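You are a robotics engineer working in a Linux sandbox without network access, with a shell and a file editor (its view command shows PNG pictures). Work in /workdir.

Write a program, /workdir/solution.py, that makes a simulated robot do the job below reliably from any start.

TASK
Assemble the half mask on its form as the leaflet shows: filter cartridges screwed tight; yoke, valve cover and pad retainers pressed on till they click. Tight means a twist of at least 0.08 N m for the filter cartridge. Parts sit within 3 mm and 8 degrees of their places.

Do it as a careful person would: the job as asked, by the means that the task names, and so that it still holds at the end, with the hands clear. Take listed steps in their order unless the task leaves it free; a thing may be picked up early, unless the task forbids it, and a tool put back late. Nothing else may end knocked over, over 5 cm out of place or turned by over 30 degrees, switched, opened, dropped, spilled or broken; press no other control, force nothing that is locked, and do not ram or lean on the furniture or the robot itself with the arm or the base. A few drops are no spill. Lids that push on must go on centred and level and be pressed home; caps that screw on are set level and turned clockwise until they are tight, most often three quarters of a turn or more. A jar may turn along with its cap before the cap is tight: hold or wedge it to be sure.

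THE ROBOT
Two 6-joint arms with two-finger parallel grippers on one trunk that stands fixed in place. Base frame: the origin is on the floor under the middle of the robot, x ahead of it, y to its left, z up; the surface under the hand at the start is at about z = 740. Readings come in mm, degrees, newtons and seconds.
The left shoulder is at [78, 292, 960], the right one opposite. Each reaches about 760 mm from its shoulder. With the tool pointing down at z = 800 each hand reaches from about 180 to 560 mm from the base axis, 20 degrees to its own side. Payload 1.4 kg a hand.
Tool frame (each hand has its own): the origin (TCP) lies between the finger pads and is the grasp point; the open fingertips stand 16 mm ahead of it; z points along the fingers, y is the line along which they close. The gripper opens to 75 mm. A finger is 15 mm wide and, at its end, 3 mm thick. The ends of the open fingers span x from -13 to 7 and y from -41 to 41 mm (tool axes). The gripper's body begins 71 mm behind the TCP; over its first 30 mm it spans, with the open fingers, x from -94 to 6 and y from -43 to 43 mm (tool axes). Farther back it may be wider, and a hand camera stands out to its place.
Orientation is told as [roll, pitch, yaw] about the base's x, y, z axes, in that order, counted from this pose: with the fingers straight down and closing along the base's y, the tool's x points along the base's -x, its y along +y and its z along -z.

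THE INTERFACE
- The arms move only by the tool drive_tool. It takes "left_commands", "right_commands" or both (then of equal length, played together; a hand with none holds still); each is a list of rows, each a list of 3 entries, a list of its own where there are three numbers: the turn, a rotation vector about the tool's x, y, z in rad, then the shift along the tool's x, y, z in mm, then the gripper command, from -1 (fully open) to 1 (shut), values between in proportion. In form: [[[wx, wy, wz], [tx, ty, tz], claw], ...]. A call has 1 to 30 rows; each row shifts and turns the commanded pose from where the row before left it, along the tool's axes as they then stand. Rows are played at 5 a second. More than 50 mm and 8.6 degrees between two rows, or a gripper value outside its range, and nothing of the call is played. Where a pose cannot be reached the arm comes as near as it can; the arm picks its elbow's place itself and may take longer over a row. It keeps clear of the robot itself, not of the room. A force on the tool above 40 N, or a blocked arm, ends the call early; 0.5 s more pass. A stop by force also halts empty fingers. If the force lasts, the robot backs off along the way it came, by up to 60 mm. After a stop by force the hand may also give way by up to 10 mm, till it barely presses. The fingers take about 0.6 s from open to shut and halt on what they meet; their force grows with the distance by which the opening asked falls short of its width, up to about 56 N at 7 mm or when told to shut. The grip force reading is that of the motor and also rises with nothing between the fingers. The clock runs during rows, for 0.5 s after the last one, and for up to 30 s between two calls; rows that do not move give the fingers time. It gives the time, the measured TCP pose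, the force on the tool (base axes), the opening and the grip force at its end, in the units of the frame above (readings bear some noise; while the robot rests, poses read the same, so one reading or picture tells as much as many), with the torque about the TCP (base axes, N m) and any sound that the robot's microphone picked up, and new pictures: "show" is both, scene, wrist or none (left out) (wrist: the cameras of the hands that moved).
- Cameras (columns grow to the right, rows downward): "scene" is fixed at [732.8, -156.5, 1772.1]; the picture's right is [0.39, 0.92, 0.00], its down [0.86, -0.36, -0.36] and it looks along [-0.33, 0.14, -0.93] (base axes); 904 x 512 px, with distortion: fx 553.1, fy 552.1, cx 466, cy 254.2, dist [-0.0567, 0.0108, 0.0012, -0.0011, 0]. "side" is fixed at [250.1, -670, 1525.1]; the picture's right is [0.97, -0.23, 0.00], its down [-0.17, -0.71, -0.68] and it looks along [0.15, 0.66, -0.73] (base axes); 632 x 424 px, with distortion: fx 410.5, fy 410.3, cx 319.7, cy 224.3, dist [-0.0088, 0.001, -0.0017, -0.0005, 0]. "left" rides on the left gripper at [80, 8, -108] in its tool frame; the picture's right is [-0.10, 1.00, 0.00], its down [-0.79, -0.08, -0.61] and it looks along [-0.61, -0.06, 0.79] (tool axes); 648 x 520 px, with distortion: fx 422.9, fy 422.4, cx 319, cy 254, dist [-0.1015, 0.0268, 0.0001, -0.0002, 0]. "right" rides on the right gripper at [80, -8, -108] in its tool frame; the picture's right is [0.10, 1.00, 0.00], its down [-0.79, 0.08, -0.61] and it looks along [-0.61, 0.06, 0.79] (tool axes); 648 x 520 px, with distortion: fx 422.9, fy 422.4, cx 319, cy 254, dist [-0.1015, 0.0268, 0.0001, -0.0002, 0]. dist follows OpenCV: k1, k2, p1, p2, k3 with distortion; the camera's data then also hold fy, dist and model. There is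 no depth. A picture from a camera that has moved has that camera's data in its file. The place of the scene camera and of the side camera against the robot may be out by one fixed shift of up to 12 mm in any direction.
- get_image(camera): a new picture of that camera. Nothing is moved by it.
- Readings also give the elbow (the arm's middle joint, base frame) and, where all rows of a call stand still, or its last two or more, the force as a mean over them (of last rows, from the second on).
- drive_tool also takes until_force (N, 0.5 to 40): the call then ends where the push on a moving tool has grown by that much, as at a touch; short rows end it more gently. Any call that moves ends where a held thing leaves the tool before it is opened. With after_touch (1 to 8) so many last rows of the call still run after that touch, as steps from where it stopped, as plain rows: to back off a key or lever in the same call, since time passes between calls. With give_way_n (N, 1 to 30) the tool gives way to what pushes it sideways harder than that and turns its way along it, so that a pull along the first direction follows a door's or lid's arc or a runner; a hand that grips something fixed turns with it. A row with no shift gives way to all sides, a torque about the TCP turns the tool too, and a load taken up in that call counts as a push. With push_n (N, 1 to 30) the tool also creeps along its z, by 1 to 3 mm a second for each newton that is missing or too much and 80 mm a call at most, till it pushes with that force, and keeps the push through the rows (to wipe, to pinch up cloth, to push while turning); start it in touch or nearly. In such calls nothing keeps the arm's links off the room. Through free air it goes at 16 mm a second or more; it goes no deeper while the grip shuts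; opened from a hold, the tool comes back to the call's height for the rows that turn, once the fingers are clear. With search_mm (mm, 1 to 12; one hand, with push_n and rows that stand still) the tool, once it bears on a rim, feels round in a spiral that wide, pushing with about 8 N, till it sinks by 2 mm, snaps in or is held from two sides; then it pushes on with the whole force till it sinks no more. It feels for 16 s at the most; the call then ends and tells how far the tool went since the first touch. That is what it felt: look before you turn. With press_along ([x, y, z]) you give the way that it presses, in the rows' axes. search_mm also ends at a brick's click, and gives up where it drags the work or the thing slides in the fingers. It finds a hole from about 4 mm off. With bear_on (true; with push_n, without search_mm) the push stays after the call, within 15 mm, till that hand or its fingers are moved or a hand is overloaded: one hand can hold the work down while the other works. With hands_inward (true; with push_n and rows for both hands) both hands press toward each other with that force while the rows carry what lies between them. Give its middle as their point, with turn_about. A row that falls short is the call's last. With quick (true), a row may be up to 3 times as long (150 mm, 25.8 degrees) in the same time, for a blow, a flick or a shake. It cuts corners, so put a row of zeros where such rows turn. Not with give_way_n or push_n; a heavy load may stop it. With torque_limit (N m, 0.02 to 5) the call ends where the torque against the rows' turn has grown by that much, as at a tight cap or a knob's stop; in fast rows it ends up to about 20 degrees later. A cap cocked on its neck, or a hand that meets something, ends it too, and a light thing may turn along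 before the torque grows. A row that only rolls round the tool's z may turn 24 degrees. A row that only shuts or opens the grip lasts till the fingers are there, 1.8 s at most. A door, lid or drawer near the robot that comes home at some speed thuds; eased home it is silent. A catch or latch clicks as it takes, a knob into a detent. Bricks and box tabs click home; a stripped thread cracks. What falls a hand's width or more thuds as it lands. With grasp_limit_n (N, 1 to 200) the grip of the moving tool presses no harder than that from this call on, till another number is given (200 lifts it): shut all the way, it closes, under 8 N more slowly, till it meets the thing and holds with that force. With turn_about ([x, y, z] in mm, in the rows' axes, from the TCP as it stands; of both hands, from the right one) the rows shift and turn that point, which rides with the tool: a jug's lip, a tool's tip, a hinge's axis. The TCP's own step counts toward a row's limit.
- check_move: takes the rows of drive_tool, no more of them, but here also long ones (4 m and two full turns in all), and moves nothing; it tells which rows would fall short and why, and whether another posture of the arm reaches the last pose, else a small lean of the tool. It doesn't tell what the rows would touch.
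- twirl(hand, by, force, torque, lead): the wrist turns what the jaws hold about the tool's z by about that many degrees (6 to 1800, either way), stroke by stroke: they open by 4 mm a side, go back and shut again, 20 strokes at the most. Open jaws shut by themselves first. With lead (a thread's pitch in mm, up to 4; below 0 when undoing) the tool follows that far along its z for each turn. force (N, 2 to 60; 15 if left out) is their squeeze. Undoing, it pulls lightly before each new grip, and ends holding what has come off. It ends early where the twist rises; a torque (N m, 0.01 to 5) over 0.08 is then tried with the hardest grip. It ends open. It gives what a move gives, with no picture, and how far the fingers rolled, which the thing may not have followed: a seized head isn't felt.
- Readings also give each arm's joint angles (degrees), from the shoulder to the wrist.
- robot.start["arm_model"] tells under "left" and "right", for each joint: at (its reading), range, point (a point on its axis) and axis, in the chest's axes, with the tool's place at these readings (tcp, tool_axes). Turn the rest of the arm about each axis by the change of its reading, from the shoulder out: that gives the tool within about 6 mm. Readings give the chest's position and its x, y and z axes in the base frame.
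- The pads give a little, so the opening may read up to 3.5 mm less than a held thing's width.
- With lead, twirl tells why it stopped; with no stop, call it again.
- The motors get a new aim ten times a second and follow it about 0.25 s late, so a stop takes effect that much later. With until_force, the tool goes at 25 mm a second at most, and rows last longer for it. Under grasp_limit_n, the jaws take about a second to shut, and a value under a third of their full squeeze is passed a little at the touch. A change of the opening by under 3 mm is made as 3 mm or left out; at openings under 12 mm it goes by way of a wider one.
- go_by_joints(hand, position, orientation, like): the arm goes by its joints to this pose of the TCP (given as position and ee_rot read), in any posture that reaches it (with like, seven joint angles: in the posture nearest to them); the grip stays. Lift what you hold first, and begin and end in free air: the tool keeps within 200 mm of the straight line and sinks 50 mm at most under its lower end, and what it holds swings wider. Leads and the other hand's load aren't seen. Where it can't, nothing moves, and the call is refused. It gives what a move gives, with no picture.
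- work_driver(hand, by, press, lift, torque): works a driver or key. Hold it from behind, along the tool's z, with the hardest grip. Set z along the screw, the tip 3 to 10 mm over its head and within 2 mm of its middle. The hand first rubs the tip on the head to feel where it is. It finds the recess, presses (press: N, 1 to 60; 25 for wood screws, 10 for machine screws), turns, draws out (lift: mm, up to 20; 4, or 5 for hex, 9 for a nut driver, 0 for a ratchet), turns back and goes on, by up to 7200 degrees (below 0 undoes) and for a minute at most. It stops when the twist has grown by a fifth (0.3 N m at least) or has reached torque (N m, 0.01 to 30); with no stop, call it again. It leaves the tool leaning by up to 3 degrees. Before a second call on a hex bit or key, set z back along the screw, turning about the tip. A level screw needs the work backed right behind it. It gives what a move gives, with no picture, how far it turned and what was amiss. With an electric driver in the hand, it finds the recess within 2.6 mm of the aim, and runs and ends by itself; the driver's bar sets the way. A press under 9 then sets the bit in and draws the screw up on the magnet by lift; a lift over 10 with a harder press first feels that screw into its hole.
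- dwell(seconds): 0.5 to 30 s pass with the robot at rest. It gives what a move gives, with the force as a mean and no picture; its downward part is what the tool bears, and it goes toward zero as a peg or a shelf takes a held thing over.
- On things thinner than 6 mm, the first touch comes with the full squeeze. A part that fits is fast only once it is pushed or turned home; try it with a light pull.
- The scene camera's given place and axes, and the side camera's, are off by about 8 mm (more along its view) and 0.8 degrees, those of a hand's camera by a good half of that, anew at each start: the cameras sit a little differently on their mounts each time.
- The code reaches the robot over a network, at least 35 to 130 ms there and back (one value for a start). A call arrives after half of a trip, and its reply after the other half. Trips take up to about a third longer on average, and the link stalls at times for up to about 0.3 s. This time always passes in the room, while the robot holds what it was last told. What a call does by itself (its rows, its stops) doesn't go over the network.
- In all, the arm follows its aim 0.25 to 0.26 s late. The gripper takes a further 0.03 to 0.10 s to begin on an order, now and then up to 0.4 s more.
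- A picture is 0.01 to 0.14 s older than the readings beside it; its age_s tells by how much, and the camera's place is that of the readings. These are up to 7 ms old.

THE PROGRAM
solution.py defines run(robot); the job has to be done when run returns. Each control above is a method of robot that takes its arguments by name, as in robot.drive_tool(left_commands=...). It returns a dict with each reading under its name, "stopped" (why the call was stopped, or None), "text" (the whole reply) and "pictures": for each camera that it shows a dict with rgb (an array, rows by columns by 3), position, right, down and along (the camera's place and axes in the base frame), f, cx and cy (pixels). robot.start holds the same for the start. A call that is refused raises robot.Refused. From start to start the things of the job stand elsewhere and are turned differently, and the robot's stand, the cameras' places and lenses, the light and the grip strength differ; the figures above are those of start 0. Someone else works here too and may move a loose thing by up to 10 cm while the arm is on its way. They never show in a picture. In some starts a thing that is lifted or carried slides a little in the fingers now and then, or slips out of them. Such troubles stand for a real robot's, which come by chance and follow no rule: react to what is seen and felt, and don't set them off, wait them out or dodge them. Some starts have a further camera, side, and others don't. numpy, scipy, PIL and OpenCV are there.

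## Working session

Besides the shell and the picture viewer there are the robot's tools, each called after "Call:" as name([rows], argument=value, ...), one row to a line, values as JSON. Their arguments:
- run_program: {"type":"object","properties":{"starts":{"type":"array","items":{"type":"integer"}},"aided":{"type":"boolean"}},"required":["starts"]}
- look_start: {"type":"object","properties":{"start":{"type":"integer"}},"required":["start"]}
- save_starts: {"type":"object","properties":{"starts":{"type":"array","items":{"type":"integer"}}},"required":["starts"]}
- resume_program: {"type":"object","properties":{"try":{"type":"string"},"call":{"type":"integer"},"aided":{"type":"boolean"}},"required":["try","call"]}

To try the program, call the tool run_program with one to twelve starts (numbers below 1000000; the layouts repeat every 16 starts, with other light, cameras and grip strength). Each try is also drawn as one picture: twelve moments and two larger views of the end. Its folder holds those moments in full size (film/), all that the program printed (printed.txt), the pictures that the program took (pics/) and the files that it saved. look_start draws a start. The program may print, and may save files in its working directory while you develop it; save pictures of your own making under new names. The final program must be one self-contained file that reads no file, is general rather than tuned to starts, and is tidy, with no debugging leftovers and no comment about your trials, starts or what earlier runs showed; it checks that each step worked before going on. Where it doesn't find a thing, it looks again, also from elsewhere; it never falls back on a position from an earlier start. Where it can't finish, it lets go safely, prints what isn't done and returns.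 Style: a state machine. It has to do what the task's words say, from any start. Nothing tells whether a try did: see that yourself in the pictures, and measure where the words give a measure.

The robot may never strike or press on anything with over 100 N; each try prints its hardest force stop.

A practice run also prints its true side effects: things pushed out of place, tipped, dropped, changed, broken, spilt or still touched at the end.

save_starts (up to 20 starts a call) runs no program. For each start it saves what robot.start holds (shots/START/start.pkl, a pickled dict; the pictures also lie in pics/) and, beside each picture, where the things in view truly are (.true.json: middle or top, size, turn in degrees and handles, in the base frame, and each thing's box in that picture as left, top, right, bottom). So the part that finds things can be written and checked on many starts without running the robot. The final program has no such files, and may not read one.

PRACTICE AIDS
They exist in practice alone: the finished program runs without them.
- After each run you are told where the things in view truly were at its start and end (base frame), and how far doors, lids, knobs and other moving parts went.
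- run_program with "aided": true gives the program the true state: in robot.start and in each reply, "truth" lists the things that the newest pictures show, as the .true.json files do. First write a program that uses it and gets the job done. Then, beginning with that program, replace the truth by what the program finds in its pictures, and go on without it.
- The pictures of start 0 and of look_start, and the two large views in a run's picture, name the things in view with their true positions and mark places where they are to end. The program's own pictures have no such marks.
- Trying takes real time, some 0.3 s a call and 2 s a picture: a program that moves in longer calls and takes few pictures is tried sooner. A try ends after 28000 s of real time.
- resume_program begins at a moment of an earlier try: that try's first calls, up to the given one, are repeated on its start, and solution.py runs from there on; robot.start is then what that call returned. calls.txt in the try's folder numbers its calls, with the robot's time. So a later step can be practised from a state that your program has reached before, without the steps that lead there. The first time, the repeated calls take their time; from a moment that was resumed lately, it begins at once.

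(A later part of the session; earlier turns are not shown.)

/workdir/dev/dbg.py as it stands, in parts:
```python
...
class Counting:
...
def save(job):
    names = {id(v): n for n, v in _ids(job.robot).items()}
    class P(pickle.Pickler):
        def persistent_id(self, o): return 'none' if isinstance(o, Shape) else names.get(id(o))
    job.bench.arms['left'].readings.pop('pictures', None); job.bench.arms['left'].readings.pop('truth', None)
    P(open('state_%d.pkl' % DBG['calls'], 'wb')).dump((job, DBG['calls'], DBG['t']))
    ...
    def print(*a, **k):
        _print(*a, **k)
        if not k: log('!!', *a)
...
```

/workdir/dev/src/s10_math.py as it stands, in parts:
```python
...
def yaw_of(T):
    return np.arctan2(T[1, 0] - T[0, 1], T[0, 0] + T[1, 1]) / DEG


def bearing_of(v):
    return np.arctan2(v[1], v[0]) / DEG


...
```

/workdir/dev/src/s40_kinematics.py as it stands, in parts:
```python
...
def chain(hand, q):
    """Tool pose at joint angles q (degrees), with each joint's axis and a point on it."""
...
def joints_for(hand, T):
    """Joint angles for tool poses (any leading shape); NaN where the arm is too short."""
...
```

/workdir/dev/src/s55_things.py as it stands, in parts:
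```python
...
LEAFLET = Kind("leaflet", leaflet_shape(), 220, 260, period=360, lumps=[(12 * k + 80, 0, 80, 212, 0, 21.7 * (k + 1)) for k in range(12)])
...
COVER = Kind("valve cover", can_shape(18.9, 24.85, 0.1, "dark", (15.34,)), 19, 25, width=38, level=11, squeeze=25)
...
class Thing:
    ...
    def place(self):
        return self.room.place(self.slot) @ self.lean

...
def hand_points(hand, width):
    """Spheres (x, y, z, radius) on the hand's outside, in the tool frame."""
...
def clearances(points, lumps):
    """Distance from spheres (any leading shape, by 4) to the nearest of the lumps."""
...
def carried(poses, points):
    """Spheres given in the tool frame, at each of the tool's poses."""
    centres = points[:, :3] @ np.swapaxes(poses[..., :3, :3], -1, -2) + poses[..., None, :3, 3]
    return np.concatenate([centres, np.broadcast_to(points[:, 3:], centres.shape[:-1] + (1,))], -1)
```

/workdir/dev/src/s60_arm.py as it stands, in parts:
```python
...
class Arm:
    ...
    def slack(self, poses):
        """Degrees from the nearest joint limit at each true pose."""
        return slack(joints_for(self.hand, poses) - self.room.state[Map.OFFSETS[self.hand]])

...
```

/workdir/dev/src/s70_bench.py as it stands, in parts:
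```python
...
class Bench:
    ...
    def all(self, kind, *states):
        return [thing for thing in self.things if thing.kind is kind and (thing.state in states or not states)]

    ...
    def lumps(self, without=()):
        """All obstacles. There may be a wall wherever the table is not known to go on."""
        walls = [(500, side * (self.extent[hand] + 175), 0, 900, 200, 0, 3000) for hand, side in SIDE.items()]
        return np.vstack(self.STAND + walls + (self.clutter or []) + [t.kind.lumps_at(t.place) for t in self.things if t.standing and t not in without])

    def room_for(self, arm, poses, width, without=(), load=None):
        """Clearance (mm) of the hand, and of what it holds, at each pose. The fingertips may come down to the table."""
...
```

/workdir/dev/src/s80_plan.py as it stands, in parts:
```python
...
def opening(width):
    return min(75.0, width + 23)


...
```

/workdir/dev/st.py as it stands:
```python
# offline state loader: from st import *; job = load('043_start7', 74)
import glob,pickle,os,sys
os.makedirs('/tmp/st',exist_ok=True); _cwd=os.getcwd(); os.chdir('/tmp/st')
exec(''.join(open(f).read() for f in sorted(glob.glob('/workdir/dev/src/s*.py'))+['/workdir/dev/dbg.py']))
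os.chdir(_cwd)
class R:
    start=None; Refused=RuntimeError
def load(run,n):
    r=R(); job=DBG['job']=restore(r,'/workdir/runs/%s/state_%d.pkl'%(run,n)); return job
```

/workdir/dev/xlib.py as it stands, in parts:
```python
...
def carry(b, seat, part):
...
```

```bash
cd /workdir/dev; cat hl.sh lg.sh; R=/workdir/runs/057_start127; grep -n "things\|DROPPED\|!!\|plan" $R/log.txt | cut -c1-420 | head -24; ls $R | grep state | tr '\n' ' '
```

```text
#!/bin/bash
# hl.sh RUN [from] [n]: short log of hunts
grep -E '^==|^!!|DROPPED|anyhow|plan |FAIL|no drop' /workdir/runs/$1*/log.txt | sed -n "/${2:-==}/,\$p" | grep -v -E 'CHOOSE|RECOVER' | sed -E 's/ wall [0-9]+ cpu [0-9]+//; s/lea:[^ ]*//; s/(outval|stryok|valcov|inlval|masfac):[^ ]*,(783|808|82[01])\/[-0-9]*\/[0-3] ?//g; s/(filcar:[-0-9,]*,826|duspad:[-0-9,]*,844|padret:[-0-9,]*,845)\/[-0-9]*\/[0-2] ?//g; s/drift.*//; s/ +/ /g' | cut -c1-140 | head -n ${3:-70}
#!/bin/bash
# lg.sh RUN 'from-regex' nlines [grep -v regex]
f=/workdir/runs/$1/log.txt
n=$(grep -n -m1 -E "$2" $f | cut -d: -f1)
tail -n +$n $f | grep -v -E "${4:-zzzz}" | head -n ${3:-40} | sed -E 's/ wall [0-9]+ cpu [0-9]+//; s/lea:[^ ]*//; s/(outval|stryok|valcov):[^ ]*\/[0-3] //g' | cut -c1-${W:-190}
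2:  things form fix 531,-31 | leafle fix 695,-20 | facepi loo 294,-51 | yoke loo 355,207 | outlet loo 480,108 | inlet  loo 722,311 | inlet  loo 455,235 | valve  loo 660,4 | cartri loo 719,-308 | dust p loo 596,-192 | retain loo 454,-195 | cartri loo 351,-263 | dust p loo 472,-490 | retain loo 385,-368 clutter 27
31:  things form fix 552,-36 | leafle fix 714,-26 | facepi loo 314,-56 | yoke loo 375,198 | outlet loo 499,103 | inlet  loo 741,305 | inlet  loo 475,230 | valve  loo 679,-2 | cartri loo 738,-315 | dust p loo 613,-196 | retain loo 471,-196 | cartri loo 370,-268 | dust p loo 489,-495 | retain loo 403,-372 clutter 27
33:  plan facepiece [314.13 -56.2 ] 21.2 right tilt 26 w 30.7 loose 0 spot None
46:DROPPED facepiece [422. -51. 820.]
47:!! OFFER: dropped
51:  things form fix 550,-36 | leafle fix 712,-28 | facepi loo 409,-41 | yoke loo 375,198 | outlet loo 499,102 | inlet  loo 742,303 | inlet  loo 476,229 | valve  loo 678,-4 | cartri loo 735,-318 | dust p loo 611,-198 | retain loo 469,-197 | cartri loo 366,-267 | dust p loo 485,-496 | retain loo 400,-372 clutter 27
54:  plan facepiece [409.65 -41.35] 24.4 right tilt 32 w 30.7 loose 0 spot None
57:!! FETCH: the facepiece is not where it was
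60:  things form fix 550,-36 | leafle fix 712,-28 | facepi mis 409,-41 | yoke loo 375,198 | outlet loo 499,102 | inlet  loo 742,303 | inlet  loo 476,229 | valve  loo 678,-4 | cartri loo 735,-318 | dust p loo 611,-198 | retain loo 469,-197 | cartri loo 366,-267 | dust p loo 485,-496 | retain loo 400,-372 clutter 27
73:  plan facepiece [419.93 -39.06] 9.5 left tilt 6 w 30.7 stray 6 spot None
90:  plan facepiece [329.76  61.04] 24.2 right tilt 29 w 30.7 loose 0 spot None
118:  plan yoke [375.4  199.58] 3.8 left tilt 35 w 14.7 loose 0 spot None
127:DROPPED yoke [419. 180. 824.]
128:!! OFFER: dropped
131:  things form fix 551,-37 | leafle fix 713,-29 | facepi fix 549,-38 | yoke loo 421,177 | outlet loo 499,102 | inlet  loo 743,302 | inlet  loo 476,228 | valve  loo 679,-5 | cartri loo 735,-319 | dust p loo 611,-199 | retain loo 469,-198 | cartri loo 367,-268 | dust p loo 485,-497 | retain loo 400,-373 clutter 27
134:  plan yoke [421.5  177.67] 4.3 left tilt 35 w 14.7 loose 0 spot None
177:!! The yoke is not on its seat.
187:  plan yoke [380.99 118.52] 10.3 right tilt 32 w 14.7 loose 0 spot None
239:  plan outlet valve [500.36 101.71] 24.1 left tilt 32 w 9 loose 0 spot None
266:  plan inlet valve [477.38 228.39] 22.8 left tilt 35 w 9 loose 0 spot None
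275:DROPPED inlet valve [512.  29. 836.]
276:!! OFFER: dropped
279:  things form fix 551,-38 | leafle fix 713,-29 | facepi fix 551,-37 | yoke fix 593,-39 | outlet fix 512,-36 | inlet  loo 743,302 | inlet  loo 476,89 | valve  loo 679,-6 | cartri loo 735,-319 | dust p loo 611,-199 | retain loo 469,-198 | cartri loo 367,-268 | dust p loo 485,-497 | retain loo 400,-373 clutter 27
290:  plan inlet valve [476.91  89.44] 22.7 left tilt 35 w 9 loose 0 spot None
state_0.pkl state_106.pkl state_113.pkl state_114.pkl state_130.pkl state_140.pkl state_141.pkl state_142.pkl state_157.pkl state_159.pkl state_161.pkl state_166.pkl state_167.pkl state_184.pkl state_209.pkl state_219.pkl state_22.pkl state_229.pkl state_230.pkl state_237.pkl state_238.pkl state_24.pkl state_253.pkl state_274.pkl state_275.pkl state_294.pkl state_295.pkl state_3.pkl state_310.pkl state_326.pkl state_327.pkl state_341.pkl state_343.pkl state_345.pkl state_347.pkl state_351.pkl state_365.pkl state_379.pkl state_380.pkl state_395.pkl state_403.pkl state_405.pkl state_41.pkl state_420.pkl state_422.pkl state_424.pkl state_429.pkl state_43.pkl state_431.pkl state_435.pkl state_436.pkl state_45.pkl state_455.pkl state_472.pkl state_473.pkl state_475.pkl state_480.pkl state_481.pkl state_484.pkl state_485.pkl state_489.pkl state_490.pkl state_496.pkl state_497.pkl state_50.pkl state_500.pkl state_501.pkl state_502.pkl state_51.pkl state_54.pkl state_56.pkl state_61.pkl state_87.pkl state_88.pkl 
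```

View /workdir/runs/057_start127/film.png

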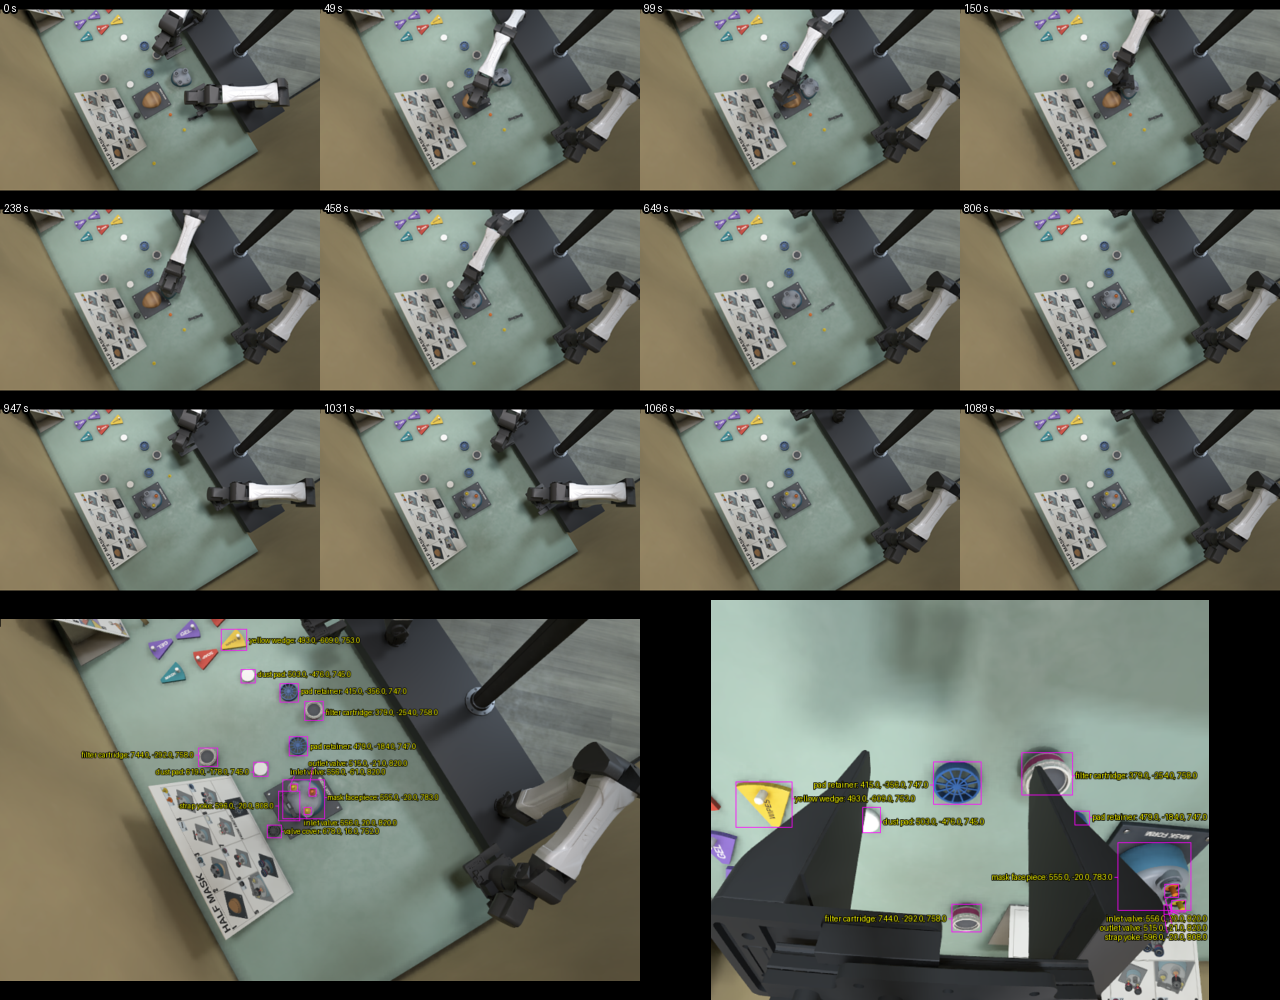

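```bash
cd /workdir/dev; for r in 052_start111 048_start15; do grep "plan valve cover\|DRAG" /workdir/runs/$r/log.txt | cut -c1-150; grep -m2 "things" /workdir/runs/$r/log.txt | tail -1| cut -c1-260; done; grep -A3 offsets /workdir/runs/057_start127/log.txt | head -3 | cut -c1-250; cat src/s50_map.py; cat src/s40_kinematics.py
```

```text
  plan valve cover [681.47  -1.29] 4.0 left tilt 58.0 w 38 spot [380.  30.]
  plan valve cover [381.42  25.75] 25.0 right tilt 23.0 w 38 spot None
  things form fix 553,-34 | leafle fix 715,-18 | facepi loo 317,-54 | yoke loo 373,197 | outlet loo 499,105 | inlet  loo 473,233 | inlet  loo 739,309 | valve  loo 682,1 | cartri loo 373,-267 | dust p loo 496,-492 | retain loo 476,-194 | cartri loo 743,-311 | d
  plan valve cover [680.51  -2.45] 10.3 left tilt 54.0 w 38 spot [380. -30.]
  plan valve cover [381.68 -34.65] 25.5 right tilt 20.0 w 38 spot None
  things form fix 549,-20 | leafle fix 711,-3 | facepi loo 315,-46 | yoke loo 357,205 | outlet loo 494,114 | inlet  loo 468,239 | inlet  loo 732,320 | valve  loo 675,13 | cartri loo 740,-292 | dust p loo 615,-179 | retain loo 411,-356 | cartri loo 376,-254 | d
  offsets [  1.07  -1.04   0.22  -1.91  -1.94  -2.41  -1.95  -0.67   0.28   2.61   0.88   0.34 739.44  -0.    -0.01  -0.     5.3   -1.76  -1.98] [array([  79.16,    8.49, -105.06]), array([  80.23,   -5.8 , -108.76])]
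== c22 t55 wall 61 cpu 8 SURVEY facepiece None | masfac:318,-46,773/35/0 lea:812,-1,873/-91/0
  things form fix 552,-36 | leafle fix 714,-26 | facepi loo 314,-56 | yoke loo 375,198 | outlet loo 499,103 | inlet  loo 741,305 | inlet  loo 475,230 | valve  loo 679,-2 | cartri loo 738,-315 | dust p loo 613,-196 | retain loo 471,-196 | cartri loo 3


# ---------------------------------------------------------------- what is known about the room and the arms

class Map:
    """A Kalman filter over the arms' joint offsets, the table's height, the scene camera's error and the places of standing things."""

    OFFSETS = {"left": slice(0, 6), "right": slice(6, 12)}
    SCENE = slice(13, 19)
    SAG = np.array([0, 0.12, 0.04, 1.0, 0.8, 0]) / 100
    PLAY = np.array([0.2, 0.14, 0.14, 0.2, 0.2, 0.25])

    def __init__(self):
        self.state = np.r_[np.tile([0, -1.0, 0, -0.2, 0, 0], 2), 740.0, np.zeros(6)]
        self.cover = np.diag(np.r_[np.tile([1.0, 1.2, 1.3, 1.8, 1.6, 2.2], 2), 2.5, np.repeat((0.7 * DEG, 9), 3)] ** 2)
        self.vantages = {}

    @property
    def table(self):
        return self.state[12]

    def joint_error(self, hand, q):
        """True minus read joint angles: fixed offsets, and the sag under the hand's weight."""
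        T, axes, points = chain(hand, q)
        levers = (axes * np.cross(apply(T, (-35, 0, -120)) - points, -Z)).sum(1)
        return self.state[self.OFFSETS[hand]] + self.SAG * levers

    def add(self):
        """Room for one more thing: x, y, height over the table, yaw."""
        self.state, self.cover = np.pad(self.state, (0, 4)), np.pad(self.cover, (0, 4))
        return slice(len(self.state) - 4, len(self.state))

    def put(self, slot, T, doubt):
        self.state[slot] = (*T[:2, 3], T[2, 3] - self.table, yaw_of(T))
        self.cover[slot], self.cover[:, slot] = 0, 0
        self.cover[slot, slot] = np.diag(np.square(doubt))

    def tie_to_scene(self, slot, camera):
        """A place read from the scene camera's picture shares that camera's error."""
        ray = self.place(slot)[:3, 3] - camera[:3, 3]
        slopes = np.eye(len(self.state))
        slopes[slot, self.SCENE][:2] = (np.eye(3) - np.outer(ray, Z) / ray[2])[:2] @ np.c_[-skew(ray), np.eye(3)]
        self.cover = slopes @ self.cover @ slopes.T

    def loosen(self, slot, doubt):
        self.cover[slot, slot] += np.diag(np.square(doubt))

    def place(self, slot):
        x, y, lift, yaw = self.state[slot]
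        return upright((x, y, self.table + lift), yaw)

    def camera(self, view):
        """Where a hand's camera truly was for a picture."""
        return chain(view.hand, view.q + self.joint_error(view.hand, view.q))[0] @ view.tool

    def predict(self, view, slot):
        """A thing's pose in a hand camera's frame, its covariance, and its slopes against the state."""
        tool, axes, points = chain(view.hand, view.q + self.joint_error(view.hand, view.q))
        back, place = inv(tool @ view.tool), self.place(slot)
        R, T = back[:3, :3], back @ place
        H = np.zeros((6, len(self.state)))
        joints = -DEG * np.vstack([R @ axes.T, R @ np.cross(axes, place[:3, 3] - points).T])
        H[:, self.OFFSETS[view.hand]] = joints
        H[3:, 12] = R @ Z
        H[:, slot] = np.block([[np.zeros((3, 3)), DEG * R[:, 2:]], [R, np.zeros((3, 1))]])
        noise = (joints * self.PLAY) @ (joints * self.PLAY).T + spread(T, 0.3, (0.2, 0.2, 0.1), 0.5, 0.15)
        return T, H @ self.cover @ H.T + noise, H

    def learn(self, view, slot, fit):
        """Take in a fit, unless it is one more of a well known thing from the same place."""
        if np.linalg.norm(view.pose[:3, 3] - self.vantages.get(slot.start, 0)) < 30 and self.cover[slot, slot][0, 0] < 4:
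            return
        self.vantages[slot.start] = view.pose[:3, 3]
        T, S, H = self.predict(view, slot)
        gain = self.cover @ H.T @ np.linalg.inv(S)
        self.state += gain @ difference(fit.T, T)
        self.cover -= gain @ (S - fit.covariance) @ gain.T


# ---------------------------------------------------------------- arm geometry

LIMITS = np.array([[-148, 173], [-88, 118], [31, 175], [-88, 88], [2, 178], [-118, 118]], float)
STIFFNESS = np.array([80.0, 80, 80, 10, 10, 10])  # N m / rad
UPPER_ARM, FOREARM, ELBOW_OFFSET, WRIST, HAND, TCP_OFFSET = 264.0, 245.0, 60.0, 73.9, 166.4, 44.0


def waist(hand):
    return np.array([60.0, 300.0 * SIDE[hand], 960.0])


def chain(hand, q):
    """Tool pose at joint angles q (degrees), with each joint's axis and a point on it."""
    s, (a, b, c, d, e, f) = SIDE[hand], np.multiply(q, DEG)
    out, normal = np.array([np.cos(a), -s * np.sin(a), 0]), np.array([s * np.sin(a), np.cos(a), 0])

    def link(angle):
        return out * np.sin(angle) + Z * np.cos(angle)

    shoulder = waist(hand) + 20 * out
    elbow = shoulder + UPPER_ARM * link(b)
    wrist = elbow + FOREARM * link(b + c) + ELBOW_OFFSET * link(b + c - np.pi / 2)
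    ahead, back = link(b + c + d), link(b + c + d + np.pi / 2)
    palm = wrist + WRIST * ahead
    z = ahead * np.sin(e) - s * normal * np.cos(e)
    x = back * np.cos(f) - s * np.cross(z, back) * np.sin(f)
    T = pose(palm + HAND * z + TCP_OFFSET * x, np.c_[x, np.cross(z, x), z])
    return T, np.array([-s * Z, normal, normal, normal, -s * back, -s * z]), np.array([waist(hand), shoulder, elbow, wrist, palm, palm])


def joints_for(hand, T):
    """Joint angles for tool poses (any leading shape); NaN where the arm is too short."""
    s, x, z = SIDE[hand], T[..., :3, 0], T[..., :3, 2]
    palm = T[..., :3, 3] - TCP_OFFSET * x - HAND * z - waist(hand)
    bearing = np.arctan2(palm[..., 1], palm[..., 0])
    out = np.stack([np.cos(bearing), np.sin(bearing), 0 * bearing], -1)
    tilt = np.arctan2((z * out).sum(-1), -z[..., 2])
    sideways = np.arcsin(np.clip(z[..., 1] * out[..., 0] - z[..., 0] * out[..., 1], -1, 1))
    r, h = np.hypot(palm[..., 0], palm[..., 1]) - WRIST * np.sin(tilt) - 20, palm[..., 2] + WRIST * np.cos(tilt)
    lower = np.hypot(FOREARM, ELBOW_OFFSET)
    cosine = (r * r + h * h - UPPER_ARM ** 2 - lower ** 2) / (2 * UPPER_ARM * lower)
    bend = np.where(cosine < 1, np.arccos(np.clip(cosine, -1, 1)), np.nan)
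    shoulder = np.arctan2(r, h) - np.arctan2(lower * np.sin(bend), UPPER_ARM + lower * np.cos(bend))
    elbow = bend + np.arctan2(ELBOW_OFFSET, FOREARM)
    back = -out * np.cos(tilt)[..., None] - Z * np.sin(tilt)[..., None]
    roll = np.arctan2((np.cross(back, x) * z).sum(-1), (back * x).sum(-1))
    return np.stack([-s * bearing, shoulder, elbow, np.pi - tilt - shoulder - elbow, np.pi / 2 + s * sideways, -s * roll], -1) / DEG


def slack(q):
    """Degrees to the nearest joint limit; negative where a pose is out of reach. The elbow's count less, as a straight arm is unsteady."""
    return np.nan_to_num(np.minimum(q - LIMITS[:, 0], LIMITS[:, 1] - q) * (1, 1, 0.65, 1, 1, 1), nan=-99).min(-1)
```

```bash
cd /workdir/dev; grep "DRAG\|plan inlet" /workdir/runs/057_start127/log.txt | cut -c1-100 | head -6; cat > y1.py <<'E'
from st import *
job=load('057_start127',475); b=job.bench; th=b.all(COVER)[0]; kind=th.kind
print(job.state, th.state, th.place[:3,3], b.all(LEAFLET)[0].place[:3,3], yaw_of(b.all(LEAFLET)[0].place), b.room.state[:13])
for arm in b.arms.values():
    P=th.place@kind.grips; Q=P.copy(); Q[:,2,3]+=30
    sl=arm.slack(P); s2=arm.slack(Q); ok=sl>-3
    rm=np.full(len(P),-99.); rm[ok]=b.room_for(arm,P[ok],opening(38),[th])
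    r2=np.full(len(P),-99.); r2[ok]=b.room_for(arm,Q[ok],opening(38),[th])
    k=np.argsort(-np.minimum(np.minimum(sl-2,s2-.5),1.5*(np.minimum(rm,r2)-3)))[:6]
    for i in k:
        pts=hand_points(arm.hand,opening(38)); sp=carried(P[i],pts); c=clearances(sp,b.lumps([th])); j=c.argmin()
        print(arm.hand,'tilt',kind.tilts[i],'az %.0f'%bearing_of(P[i][:3,2]),'slack %.1f %.1f room %.1f %.1f'%(sl[i],s2[i],rm[i],r2[i]), 'nearest pt',pts[j],c[j].round(1),sp[j].round(), 'table', (sp[:,2]-sp[:,3])[pts[:,2]<-30].min()-b.room.table)
E
python y1.py; sed -n 28,40p src/s55_things.py
```

```text
  plan inlet valve [477.38 228.39] 22.8 left tilt 35 w 9 loose 0 spot None
  plan inlet valve [476.91  89.44] 22.7 left tilt 35 w 9 loose 0 spot None
  plan inlet valve [743.93 301.43] 19.5 left tilt 53 w 9 loose 0 spot [380. -90.]
  plan inlet valve [383.3  -94.57] 25.0 right tilt 29 w 9 loose 0 spot None
  plan inlet valve [ 369.14 -113.25] 24.9 right tilt 29 w 9 loose 0 spot None
== c473 t1010 wall 1164 cpu 250 DRAG valve cover right | masfac:555,-20,783/-90/0 inlval:556,-61,820
State.SURVEY loose [679.63  -6.28 740.05] [713.22 -29.73 740.12] -1.3333333333333333 [  1.19  -1.01   0.07  -1.91  -2.15  -2.84  -1.9   -0.91   0.77   2.44   1.17   1.03 740.12]
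left tilt 59.0 az -60 slack 1.9 2.1 room 4.0 9.5 nearest pt [  7.   -33.19  16.     0.  ] 6.1 [650. -21. 756.   0.] table 4.030163282138005
left tilt 59.0 az -52 slack 9.8 10.1 room 1.6 6.0 nearest pt [  7.08 -54.58 -51.     0.  ] 1.6 [600.   8. 790.   0.] table 4.030163282138005
left tilt 60.0 az -60 slack 3.8 4.1 room 1.5 9.6 nearest pt [  7.   -33.19  16.     0.  ] 6.1 [650. -21. 756.   0.] table 1.4710081122966585
left tilt 60.0 az -52 slack 11.1 11.5 room 1.5 5.2 nearest pt [  7.08 -54.58 -51.     0.  ] 2.1 [600.   8. 789.   0.] table 1.4710081122966585
left tilt 58.0 az -60 slack -0.4 -0.3 room 6.1 9.6 nearest pt [  7.   -33.19  16.     0.  ] 6.1 [650. -21. 756.   0.] table 6.589133477781502
left tilt 58.0 az -52 slack 8.4 8.6 room 1.2 6.9 nearest pt [  7.08 -54.58 -51.     0.  ] 1.2 [600.   7. 791.   0.] table 6.589133477781502
right tilt 53.0 az 52 slack 1.0 0.5 room -3.0 9.7 nearest pt [  4.   52.5 -65.    3. ] -3.0 [598. -26. 807.   3.] table 19.353943059740686
right tilt 52.0 az 52 slack -2.2 -3.1 room -3.0 10.3 nearest pt [  4.   52.5 -65.    3. ] -3.0 [599. -25. 807.   3.] table 21.332952766658423
right tilt 51.0 az 45 slack 2.7 2.1 room -3.0 10.5 nearest pt [  4.   52.5 -65.    3. ] -3.0 [598. -14. 808.   3.] table 23.3063355591363
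right tilt 49.5 az 45 slack -2.2 -3.3 room -3.0 11.4 nearest pt [  4.   52.5 -65.    3. ] -3.0 [599. -12. 808.   3.] table 26.254170065730477
right tilt 53.0 az 45 slack 7.3 7.0 room -3.0 9.3 nearest pt [  4.   52.5 -65.    3. ] -3.0 [596. -15. 807.   3.] table 19.353943059740686
right tilt 52.0 az 45 slack 5.2 4.7 room -3.0 9.9 nearest pt [  4.   52.5 -65.    3. ] -3.0 [597. -14. 807.   3.] table 21.332952766658423

    def grip(self, x, y, azimuth, tilt, width=0.0):
        """The tool's pose in the part's frame, with the fingers' lowest corner just short of (x, y).
        The flattest grips, which serve to reach far, take the part higher up and nearer to the robot."""
        R, stretch = leaning(azimuth, tilt), np.clip((tilt - 45) / 8, 0, 1)
        corner = TIP if tilt >= 0 else TIP - 13.4 * X
        short = np.clip((45 - tilt) / 10, 0, 5) + 0.06 * width * stretch if tilt >= 0 else -4.0
        level = self.level + stretch * max(0.72 * self.height - 2.5 - self.level, 0)
        return pose((x, y, level) - R @ corner - short * rot(Z * azimuth * DEG)[:, 0], R)

    def tumbles(self, middle):
        """Poses in which this part may have come to lie about a point. Only the round ones are thought to overturn."""
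        for lean in (0, 20) if self.period else np.linspace(0, 180, 9):
```

```bash
cd /workdir/dev; grep -n "plan valve\|!!\|DROPPED" /workdir/runs/057_start126/log.txt | cut -c1-120; W=150 ./lg.sh 057_start126 'OFFER valve cover' 50 'reply'
```

```text
43:!! OFFER: the facepiece slipped out of the fingers
172:DROPPED inlet valve [476. 217. 825.]
173:!! OFFER: dropped
226:!! FETCH: the inlet valve is not where it was
260:  plan valve cover [546.22 395.71] 25.5 left tilt 23 w 38 loose 0 spot None
270:DROPPED valve cover [544. 394. 786.]
271:!! OFFER: dropped
298:  plan valve cover [469.71 366.6 ] 25.6 left tilt 20 w 38 loose 0 spot None
356:!! OFFER: the valve cover does not come to rest over its seat
381:  plan valve cover [379.26  92.39] 25.4 left tilt 20 w 38 loose 0 spot None
509:!! OFFER: the valve cover does not come to rest over its seat
538:  plan valve cover [377.13  91.44] 25.4 left tilt 20 w 38 loose 0 spot None
590:!! OFFER: the valve cover does not come to rest over its seat
619:  plan valve cover [377.31  93.06] 25.4 left tilt 20 w 38 loose 0 spot None
727:!! OFFER: the valve cover does not come to rest over its seat
759:  plan valve cover [376.51  94.48] 25.6 left tilt 20 w 38 loose 0 spot None
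808:!! OFFER: the valve cover does not come to rest over its seat
840:  plan valve cover [378.62  91.57] 25.5 left tilt 20 w 38 loose 0 spot None
889:!! OFFER: the valve cover does not come to rest over its seat
== c333 t492 OFFER valve cover left | masfac:554,80,783/-90/0 inlval:556,120,820/-179/0 inlval:557,40,820/-73/0 
DROPPED valve cover [544. 394. 786.]
!! OFFER: dropped
== c335 t499 RECOVER valve cover left | masfac:554,80,783/-90/0 inlval:556,120,820/-179/0 inlval:557,40,820/-73/0 
== c337 t503 SURVEY valve cover left | masfac:554,80,783/-90/0 inlval:556,120,820/-179/0 inlval:557,40,820/-73/0 
  things form fix 555,79 | leafle fix 707,130 | facepi fix 554,79 | yoke fix 595,79 | outlet fix 515,79 | inlet  fix 557,120 | inlet  fix 556,38 | val
== c339 t509 CHOOSE valve cover left | 
== c339 t509 CHOOSE outlet valve left | 
== c339 t509 INSPECT outlet valve left | 
    v074 see facepiece OK s 0.90 n 69 sur 1.2 at [554.6  79.1 749.8] -0.4 drift [ 0.8 -0.3  0.6]
    v074 see outlet valve FAIL s 0.00 n 0 sur 0.0 at [514.8  79.3 812.6] 0.0 drift [ 0.8 -0.3  0.6]
   measure outlet valve None
    v075 see facepiece OK s 0.68 n 533 sur 0.6 at [554.7  79.3 749.8] -0.4 drift [-0.3 -0.3 -0.3]
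    v075 see outlet valve OK s 0.78 n 50 sur 0.3 at [514.6  79.4 812.4] 0.0 drift [-0.4  0.1 -0.1]
   measure outlet valve [ 0.09 -0.35 -0.14]
== c343 t516 CHOOSE inlet valve left | 
== c343 t516 INSPECT inlet valve left | 
    v076 see facepiece OK s 0.72 n 505 sur 0.6 at [554.7  79.3 749.8] -0.4 drift [-0.4 -0.3 -0.2]
    v076 see inlet valve OK s 0.68 n 27 sur 0.6 at [557.6 119.2 812.4] 0.0 drift [-0.5 -0.  -0.2]
   measure inlet valve [ 1.01 -0.19  0.05]
== c344 t516 CHOOSE inlet valve left | 
== c344 t516 INSPECT inlet valve left | 
    v077 see facepiece OK s 0.57 n 180 sur 3.2 at [554.7  79.3 748.9] -0.1 drift [1.4 1.2 1.5]
    v077 see inlet valve OK s 0.81 n 70 sur 1.3 at [556.2  39.2 811.5] 0.0 drift [0.6 0.3 0.2]
   measure inlet valve [0.66 0.88 2.43]
    v078 see facepiece OK s 0.66 n 466 sur 1.2 at [555.   79.2 749.1] 0.1 drift [-0.6  0.9 -0.7]
    v078 see inlet valve OK s 0.79 n 49 sur 0.8 at [557.4  39.4 811.6] 0.0 drift [-0.9  0.6 -0.7]
   measure inlet valve [1.01 0.4  0.19]
== c349 t530 CHOOSE valve cover right | 
  plan valve cover [469.71 366.6 ] 25.6 left tilt 20 w 38 loose 0 spot None
== c350 t537 FETCH valve cover left | 
    v079 see valve cover OK s 0.80 n 159 sur 1.2 at [469.2 368.  738.8] 0.0 drift [ 0.1 -0.2  0.8]
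      settle 1 [ 0.  -0.4 -0.8]
    v080 see valve cover OK s 0.81 n 161 sur 1.3 at [469.2 368.  738.6] 0.0 drift [-0.5 -0.1  0.3]
      settle 1 [-0.1  0.1  0.2]
    v081 see valve cover OK s 0.79 n 161 sur 1.4 at [469.2 368.  738.6] 0.0 drift [-0.2 -0.7  0.4]
    v082 load valve cover OK s 0.79 n 122 sur 0.4 moved [-0.1 -0.   0.1] [-0.2 -0.7  0.1] w 36.7
== c365 t557 OFFER valve cover left | masfac:554,80,783/-90/0 inlval:556,120,820/-179/0 inlval:557,40,820/-73/0 valcov:468,367,777/120/180 
    v083 see facepiece OK s 0.74 n 343 sur 1.2 at [554.8  79.7 749. ] -0.2 drift [-0.2 -0.6 -0.4]
    v083 load valve cover OK s 0.69 n 122 sur 1.0 moved [-0.3 -0.1  0.3] [ 0.2 -0.4 -0.1] w 36.7
   sight [-1.44 -1.32 25.93] [ -0.1  -0.  -34.7]
      settle 8 [ 2.3 -0.7  3.1]
    v084 see facepiece OK s 0.70 n 330 sur 1.6 at [554.8  79.7 749. ] -0.2 drift [-0.8 -2.   1.6]
    v084 load valve cover OK s 0.69 n 123 sur 1.2 moved [-0.1  0.1  0.1] [-0. -0.  0.] w 36.7
   sight [ 1.91 -2.53 18.59] [ -0.1  -1.  -35.2]
      jump miss [ 1.6 -3.4  6.4] F [8.1, -3.7, 4.1]
      jump miss [ 2.2 -2.1  6.2] F [0.7, -0.9, 3.9]
      settle 8 [ 3.2 -2.2  4. ]
    v085 see facepiece OK s 0.63 n 342 sur 2.2 at [554.8  79.7 749. ] -0.2 drift [-1.1 -2.4  2.3]
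    v085 load valve cover OK s 0.64 n 123 sur 1.0 moved [ 0.1  0.  -0.1] [-0.  0.  0.] w 36.7
```

```bash
cd /workdir/runs; grep -H "slipped" */printed.txt | cut -c1-100; for r in 057_start125 057_start126; do grep -B4 -A1 "slipped" $r/log.txt | cut -c1-230; grep -m1 -A40 slipped $r/log.txt | grep "things\|plan" | cut -c1-120 | head -3; done; grep -H "left the tool\|slid" 04[6-9]*/log.txt 05*/log.txt | cut -c1-170 | head -20
```

```text
043_start0/printed.txt:FETCH: the outlet valve slipped out of the fingers
043_start3/printed.txt:FETCH: the inlet valve slipped out of the fingers
043_start6/printed.txt:FETCH: the inlet valve slipped out of the fingers
045_start3/printed.txt:OFFER: the cartridge slipped out of the fingers
048_start9/printed.txt:OFFER: the cartridge slipped out of the fingers
049_start107/printed.txt:STAGE: the facepiece slipped out of the fingers
051_start104/printed.txt:OFFER: the dust pad slipped out of the fingers
052_start110/printed.txt:FETCH: the cartridge slipped out of the fingers
052_start119/printed.txt:RECOVER: the cartridge slipped out of the fingers
057_start125/printed.txt:STAGE: the facepiece slipped out of the fingers
057_start126/printed.txt:OFFER: the facepiece slipped out of the fingers
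    v010 load facepiece OK s 0.73 n 632 sur 1.6 moved [0.1 0.6 0.9] [-0.4 -0.3 -0.3] w 29.1
== c61 t130 wall 135 cpu 19 STAGE facepiece left | masfac:600,139,791/111/0 lea:845,-122,873/-94/0
  t=141 c63 STOPPED stopped in row 14 (left hand): the held thing left the tool; the commanded pose is now the measured one
  t=141 c63 reply {'heard': 'thud', 'stopped in row 14 (left hand)': 'the held thing left the tool; the commanded pose is now the measured one'}
!! STAGE: the facepiece slipped out of the fingers
== c63 t141 wall 146 cpu 19 RECOVER facepiece left | masfac:600,139,791/111/0 lea:845,-122,873/-94/0
  things form fix 557,-80 | leafle fix 752,-129 | facepi loo 264,208 | yoke loo 466,36 | outlet loo 576,245 | inlet  loo
  plan facepiece [264.33 208.42] 21.3 right tilt 23 w 30.7 loose 0 spot None
  things form fix 558,-79 | leafle fix 753,-128 | facepi mis 558,-81 | yoke loo 424,62 | outlet loo 577,244 | inlet  loo
== c43 t85 wall 99 cpu 14 OFFER facepiece left | masfac:381,168,798/-22/0 lea:801,129,873/-89/0
drops {3, 5, 6, 8, 9}
  t=87 c44 STOPPED stopped in row 5 (left hand): the held thing left the tool; the commanded pose is now the measured one
  t=87 c44 reply {'stopped in row 5 (left hand)': 'the held thing left the tool; the commanded pose is now the measured one'}
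!! OFFER: the facepiece slipped out of the fingers
== c44 t87 wall 101 cpu 14 RECOVER facepiece left | masfac:381,168,798/-22/0 lea:801,129,873/-89/0
  things form fix 555,79 | leafle fix 708,129 | facepi loo 350,135 | yoke loo 534,311 | outlet loo 703,475 | inlet  loo 
  plan facepiece [350.16 135.65] 21.7 left tilt 29 w 30.7 loose 0 spot None
  plan yoke [534.06 311.87] 11.4 left tilt 29 w 14.7 loose 0 spot None
046_start6/log.txt:  t=922 c617 STOPPED stopped in row 3 (right hand): the held thing left the tool; the commanded pose is now the measured one
046_start6/log.txt:  t=922 c617 reply {'stopped in row 3 (right hand)': 'the held thing left the tool; the commanded pose is now the measured one'}
046_start7/log.txt:  t=1096 c640 STOPPED stopped in row 3 (right hand): the held thing left the tool; the commanded pose is now the measured one
046_start7/log.txt:  t=1096 c640 reply {'stopped in row 3 (right hand)': 'the held thing left the tool; the commanded pose is now the measured one'}
048_start9/log.txt:  t=828 c559 STOPPED stopped in row 7 (right hand): the held thing left the tool; the commanded pose is now the measured one
048_start9/log.txt:  t=828 c559 reply {'stopped in row 7 (right hand)': 'the held thing left the tool; the commanded pose is now the measured one'}
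049_start107/log.txt:  t=118 c50 STOPPED stopped in row 7 (left hand): the held thing left the tool; the commanded pose is now the measured one
049_start107/log.txt:  t=118 c50 reply {'stopped in row 7 (left hand)': 'the held thing left the tool; the commanded pose is now the measured one'}
051_start104/log.txt:  t=1405 c856 STOPPED stopped in row 16 (right hand): the held thing left the tool; the commanded pose is now the measured one
051_start104/log.txt:  t=1405 c856 reply {'stopped in row 16 (right hand)': 'the held thing left the tool; the commanded pose is now the measured one'}
052_start110/log.txt:  t=769 c485 STOPPED stopped in row 7 (right hand): the held thing left the tool; the commanded pose is now the measured one
052_start110/log.txt:  t=769 c485 reply {'stopped in row 7 (right hand)': 'the held thing left the tool; the commanded pose is now the measured one'}
052_start119/log.txt:  t=758 c503 STOPPED stopped in row 6 (right hand): the held thing left the tool; the commanded pose is now the measured one
052_start119/log.txt:  t=758 c503 reply {'stopped in row 6 (right hand)': 'the held thing left the tool; the commanded pose is now the measured one'}
052_start119/log.txt:!! FETCH: the arm was stopped: stopped in row 6 (right hand): the held thing left the tool; the commanded pose is now the measured one
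057_start125/log.txt:  t=141 c63 STOPPED stopped in row 14 (left hand): the held thing left the tool; the commanded pose is now the measured one
057_start125/log.txt:  t=141 c63 reply {'heard': 'thud', 'stopped in row 14 (left hand)': 'the held thing left the tool; the commanded pose is now the measured one'}
057_start126/log.txt:  t=87 c44 STOPPED stopped in row 5 (left hand): the held thing left the tool; the commanded pose is now the measured one
057_start126/log.txt:  t=87 c44 reply {'stopped in row 5 (left hand)': 'the held thing left the tool; the commanded pose is now the measured one'}
```

```bash
cd /workdir/dev; n=$(grep -n -m1 "out of reach, app" /workdir/runs/057_start125/log.txt | cut -d: -f1); sed -n "$((n-4)),$((n+3))p" /workdir/runs/057_start125/log.txt | cut -c1-420; grep "plan cart" /workdir/runs/057_start125/log.txt | cut -c1-120; echo; W=140 ./lg.sh 057_start122 'plan yoke' 48 'reply|things|RECOVER|CHOOSE'
```

```text
    v119 see cartridge OK s 0.83 n 333 sur 1.6 at [224.2 -95.1 738.1] 0.0 drift [-0.9 -1.  -1.2]
  REFUSED go_by_joints it found no way there; nothing moved
      settle 1 [1.1 1.6 1. ]
    v120 see cartridge OK s 0.85 n 351 sur 1.6 at [224.3 -95.6 738.4] 0.0 drift [-1.1 -0.4 -1.1]
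  t=1204 c630 reply {'right hand out of reach, approached as far as the arm can': "row 2 (row 2: the arm would meet the robot's body; short by 4.0 mm and 0.0 degrees)"}
!! FETCH: the arm was stopped: right hand out of reach, approached as far as the arm can
== c630 t1204 wall 1351 cpu 258 RECOVER cartridge right | masfac:554,-70,783/-89/0 inlval:556,-109,820/-139/0 inlval:556,-30,820/22/0 outval:515,-71,820/117/0 valcov:514,-70,821/-160/0 stryok:595,-69,808/-89/0 filcar:556,-30,826/146/0
== c632 t1208 wall 1353 cpu 258 SURVEY cartridge right | masfac:554,-70,783/-89/0 inlval:556,-109,820/-139/0 inlval:556,-30,820/22/0 outval:515,-71,820/117/0 valcov:514,-70,821/-160/0 stryok:595,-69,808/-89/0 filcar:556,-30,826/146/0
  plan cartridge [381.94 -40.41] 23.9 right tilt 32 w 57.5 loose 0 spot None
  plan cartridge [ 468.54 -246.2 ] 23.8 right tilt 32 w 57.5 loose 0 spot None
  plan cartridge [ 222.39 -102.32] 14.4 right tilt 35 w 57.5 loose 0 spot None
  plan cartridge [224.23 -95.93] 15.7 right tilt 32 w 57.5 loose 0 spot None
  plan cartridge [224.35 -95.63] 15.8 right tilt 32 w 57.5 loose 0 spot None
  plan cartridge [224.9  -95.83] 16.3 right tilt 32 w 57.5 loose 0 spot None
  plan cartridge [224.59 -95.55] 16.0 right tilt 32 w 57.5 loose 0 spot None
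  plan cartridge [224.61 -95.83] 16.0 right tilt 32 w 57.5 loose 0 spot None
  plan cartridge [224.55 -95.45] 16.0 right tilt 32 w 57.5 loose 0 spot None
  plan cartridge [224.85 -95.88] 16.2 right tilt 32 w 57.5 loose 0 spot None

  plan yoke [619.12 309.03] 0.5 left tilt 35 w 11.5 loose 0 spot None
== c70 t143 FETCH yoke left | masfac:554,-70,783/-90/0 
      grip [34.5] moved [ 1.1  0.2 -0.5]
    v014 see yoke FAIL s 0.23 n 310 sur 3.1 at [619.1 309.  740.2] -145.0 drift [0. 0. 0.]
!! FETCH: the yoke is not where it was
== c75 t165 SURVEY yoke left | masfac:554,-70,783/-90/0
  plan yoke [704.67 333.33] 5.5 left tilt 50 w 11.5 loose 0 spot [355.  30.]
== c81 t185 FETCH yoke left | masfac:554,-70,783/-90/0
      grip [34.5] moved [-0.4  0.8 -0.7]
    v015 see yoke OK s 0.74 n 223 sur 1.4 at [703.7 333.9 740.2] 145.1 drift [1.  0.  2.3]
      settle 1 [ 0.1  0.8 -1.5]
    v016 see yoke OK s 0.73 n 195 sur 1.6 at [703.  334.3 740.4] 145.0 drift [ 1.2 -0.3  1.4]
      settle 3 [-0.   0.8  0.4]
    v017 see yoke OK s 0.58 n 110 sur 2.2 at [703.  334.3 740.4] 145.0 drift [ 2.9 -2.2  2.2]
      settle 1 [ 0.3 -0.1 -1. ]
    v018 see yoke OK s 0.61 n 100 sur 1.4 at [703.  334.3 740.4] 145.0 drift [ 1.2 -1.3  1. ]
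      settle 3 [-0.3  0.9  0.2]
    v019 see yoke FAIL s 0.53 n 104 sur 1.4 at [703.  334.3 740.4] 145.0 drift [ 1.2 -1.3  1. ]
      grip [0] moved [-1.7 -0.2 -2.9]
!! FETCH: the fingers met the yoke badly, at 19 mm
== c109 t218 SURVEY yoke left | masfac:554,-70,783/-90/0
  plan yoke [702.97 334.3 ] 5.5 left tilt 50 w 11.5 loose 0 spot [355.  30.]
== c115 t240 FETCH yoke left | masfac:554,-70,783/-90/0
    v020 see yoke OK s 0.77 n 221 sur 1.1 at [702.3 335.3 740.5] 144.8 drift [ 0.6 -0.2  1.3]
      settle 1 [ 0.5 -1.9  0.6]
    v021 see yoke OK s 0.71 n 181 sur 1.4 at [702.  334.4 740.6] 144.8 drift [0.5 1.  0.6]
      settle 4 [0.4 1.1 0.7]
    v022 see yoke OK s 0.62 n 101 sur 1.2 at [702.  334.4 740.6] 144.8 drift [0.8 0.8 1.3]
      relax [] moved [ 0.5 -0.   0.8]
      grip [0] moved [-0.1  0.9 -1.1]
    v023 load yoke OK s 0.67 n 77 sur 0.6 moved [-0.  0. -0.] [-0.3  1.1 -0. ] w 11.0
== c135 t265 STAGE yoke left | masfac:554,-70,783/-90/0
    v024 load yoke OK s 0.74 n 77 sur 1.0 moved [-0.6  0.1 -0.3] [-0.1 -0.8 -0. ] w 11.0
      relax [] moved [0.9 0.3 0.6]
    v025 see yoke OK s 0.77 n 194 sur 0.8 at [358.2  28.3 741.5] 90.5 drift [-0.5  0.2 -0.8]
  plan yoke [358.21  28.33] 10.5 right tilt 32 w 14.7 loose 0 spot None
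== c143 t289 FETCH yoke right | masfac:554,-70,783/-90/0
    v026 see yoke OK s 0.82 n 204 sur 1.0 at [356.9  27.8 741.9] 90.5 drift [-0.2 -0.5 -1.2]
      settle 1 [0.8 0.4 0.4]
    v027 see yoke OK s 0.80 n 268 sur 1.0 at [357.2  27.8 742.3] 90.5 drift [-0.6 -0.4 -1.2]
      settle 4 [1.  1.4 1.7]
    v028 see yoke OK s 0.75 n 240 sur 0.8 at [357.4  27.9 742.5] 90.4 drift [-0.7 -0.5 -0.9]
      settle 2 [0.6 0.1 0.6]
    v029 see yoke OK s 0.78 n 241 sur 0.9 at [357.8  27.8 742.7] 90.4 drift [-0.9  0.3 -0.7]
      grip [0] moved [-1.7 -1.3 -1.2]
    v030 load yoke OK s 0.77 n 195 sur 3.3 moved [-2.2 -0.1 -0.7] [ 0.  -0.1 -0.4] w 14.0
== c169 t319 OFFER yoke right | masfac:554,-70,783/-90/0
DROPPED yoke [417.  20. 873.]
```

```bash
cd /workdir/dev; grep "^== .*FETCH cart" /workdir/runs/057_start125/log.txt | cut -c1-30 | tail -8;  grep -h "robot's body\|robot itself\|would meet" /workdir/runs/0*/log.txt | cut -c1-200 | sed -E 's/^ *t=[0-9]+ c[0-9]+//' | sort | uniq -c | sort -rn | head; grep -l "would meet" /workdir/runs/0*/log.txt; cat > y1.py <<'E'
from st import *
import sys
n=sorted(int(f.split('_')[-1][:-4]) for f in glob.glob('/workdir/runs/057_start125/state_*'))
n=[k for k in n if k<630][-1]
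job=load('057_start125',n); b=job.bench; th=job.thing; kind=th.kind; arm=job.arm
T=th.place@job.carry.grip; print(n, job.state, T, 'az', bearing_of(T[:3,2]))
q=joints_for(arm.hand,T); print(q); print(chain(arm.hand,q)[2])
pts=hand_points(arm.hand,75); sp=carried(T,pts); c=clearances(sp,np.array(b.STAND)); 
for j in np.argsort(c)[:4]: print(pts[j],sp[j].round(),c[j].round(1))
E
python y1.py
```

```text
== c618 t1182 wall 1337 cpu 25
== c621 t1190 wall 1342 cpu 25
== c638 t1228 wall 1365 cpu 26
== c655 t1268 wall 1389 cpu 26
== c674 t1312 wall 1415 cpu 26
== c691 t1353 wall 1439 cpu 26
== c708 t1393 wall 1463 cpu 26
== c725 t1434 wall 1488 cpu 26
      2  reply {'right hand out of reach, approached as far as the arm can': "row 2 (row 2: the arm would meet the robot's body; short by 8.0 mm and 0.0 degrees)"}
      2  reply {'right hand out of reach, approached as far as the arm can': "row 1 (row 1: the arm would meet the robot's body; short by 4.0 mm and 0.0 degrees)"}
      2  reply {'left hand out of reach, approached as far as the arm can': "row 2 (row 2: the arm would meet the robot's body; short by 26.0 mm and 0.0 degrees)"}
      2  reply {'left hand out of reach, approached as far as the arm can': "row 2 (row 2: the arm would meet the robot's body; short by 25.0 mm and 0.0 degrees)"}
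      1  reply {'right hand out of reach, approached as far as the arm can': "row 6 (row 6: the arm would meet the robot's body; short by 3.0 mm and 0.0 degrees)"}
      1  reply {'right hand out of reach, approached as far as the arm can': "row 2 (row 2: the arm would meet the robot's body; short by 4.0 mm and 0.0 degrees)"}
      1  reply {'right hand out of reach, approached as far as the arm can': "row 1 (row 1: the arm would meet the robot's body; short by 7.0 mm and 1.0 degrees)"}
      1  reply {'right hand out of reach, approached as far as the arm can': "row 1 (row 1: the arm would meet the robot's body; short by 3.0 mm and 0.0 degrees)"}
      1  reply {'left hand out of reach, approached as far as the arm can': "row 7 (row 7: the arm would meet the robot's body; short by 22.0 mm and 4.0 degrees)"}
      1  reply {'left hand out of reach, approached as far as the arm can': "row 7 (row 7: the arm would meet the robot's body; short by 21.0 mm and 3.0 degrees)"}
/workdir/runs/045_start2/log.txt
/workdir/runs/045_start3/log.txt
/workdir/runs/049_start104/log.txt
/workdir/runs/057_start125/log.txt
621 State.FETCH [[  0.6   -0.71  -0.37 226.95]
 [ -0.6   -0.71   0.37 -98.64]
 [ -0.53   0.    -0.85 775.18]
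 [  0.     0.     0.     1.  ]] az 135.0
[ 39.18  19.33 135.34  28.96  58.18 -96.85]
[[  60.   -300.    960.  ]
 [  75.5  -287.36  960.  ]
 [ 143.23 -232.16 1209.12]
 [ 266.53 -131.66 1013.36]
 [ 262.91 -134.61  939.61]
 [ 262.91 -134.61  939.61]]
[-44.   59.5 -65.    3. ] [ 183. -139.  854.    3.] 11.8
[-62.15  39.76 -50.     0.  ] [ 180. -108.  851.    0.] 12.3
[-54.19  39.42 -40.57   0.  ] [ 182. -109.  838.    0.] 13.8
[-46.22  39.07 -31.14   0.  ] [ 183. -110.  826.    0.] 15.3
```

```bash
cd /workdir/runs/057_start125; ls film | head -20; python -c "
from PIL import Image
import glob
f=sorted(glob.glob('film/*'))
print(f[-5:])
Image.open('film.png').crop((0,400,1280,1000)).save('/tmp/v.png')"
```

```text
00_0s.png
01_69s.png
02_116s.png
03_208s.png
04_395s.png
05_673s.png
06_792s.png
07_1019s.png
08_1214s.png
09_1339s.png
10_1388s.png
11_1450s.png
['film/07_1019s.png', 'film/08_1214s.png', 'film/09_1339s.png', 'film/10_1388s.png', 'film/11_1450s.png']
```

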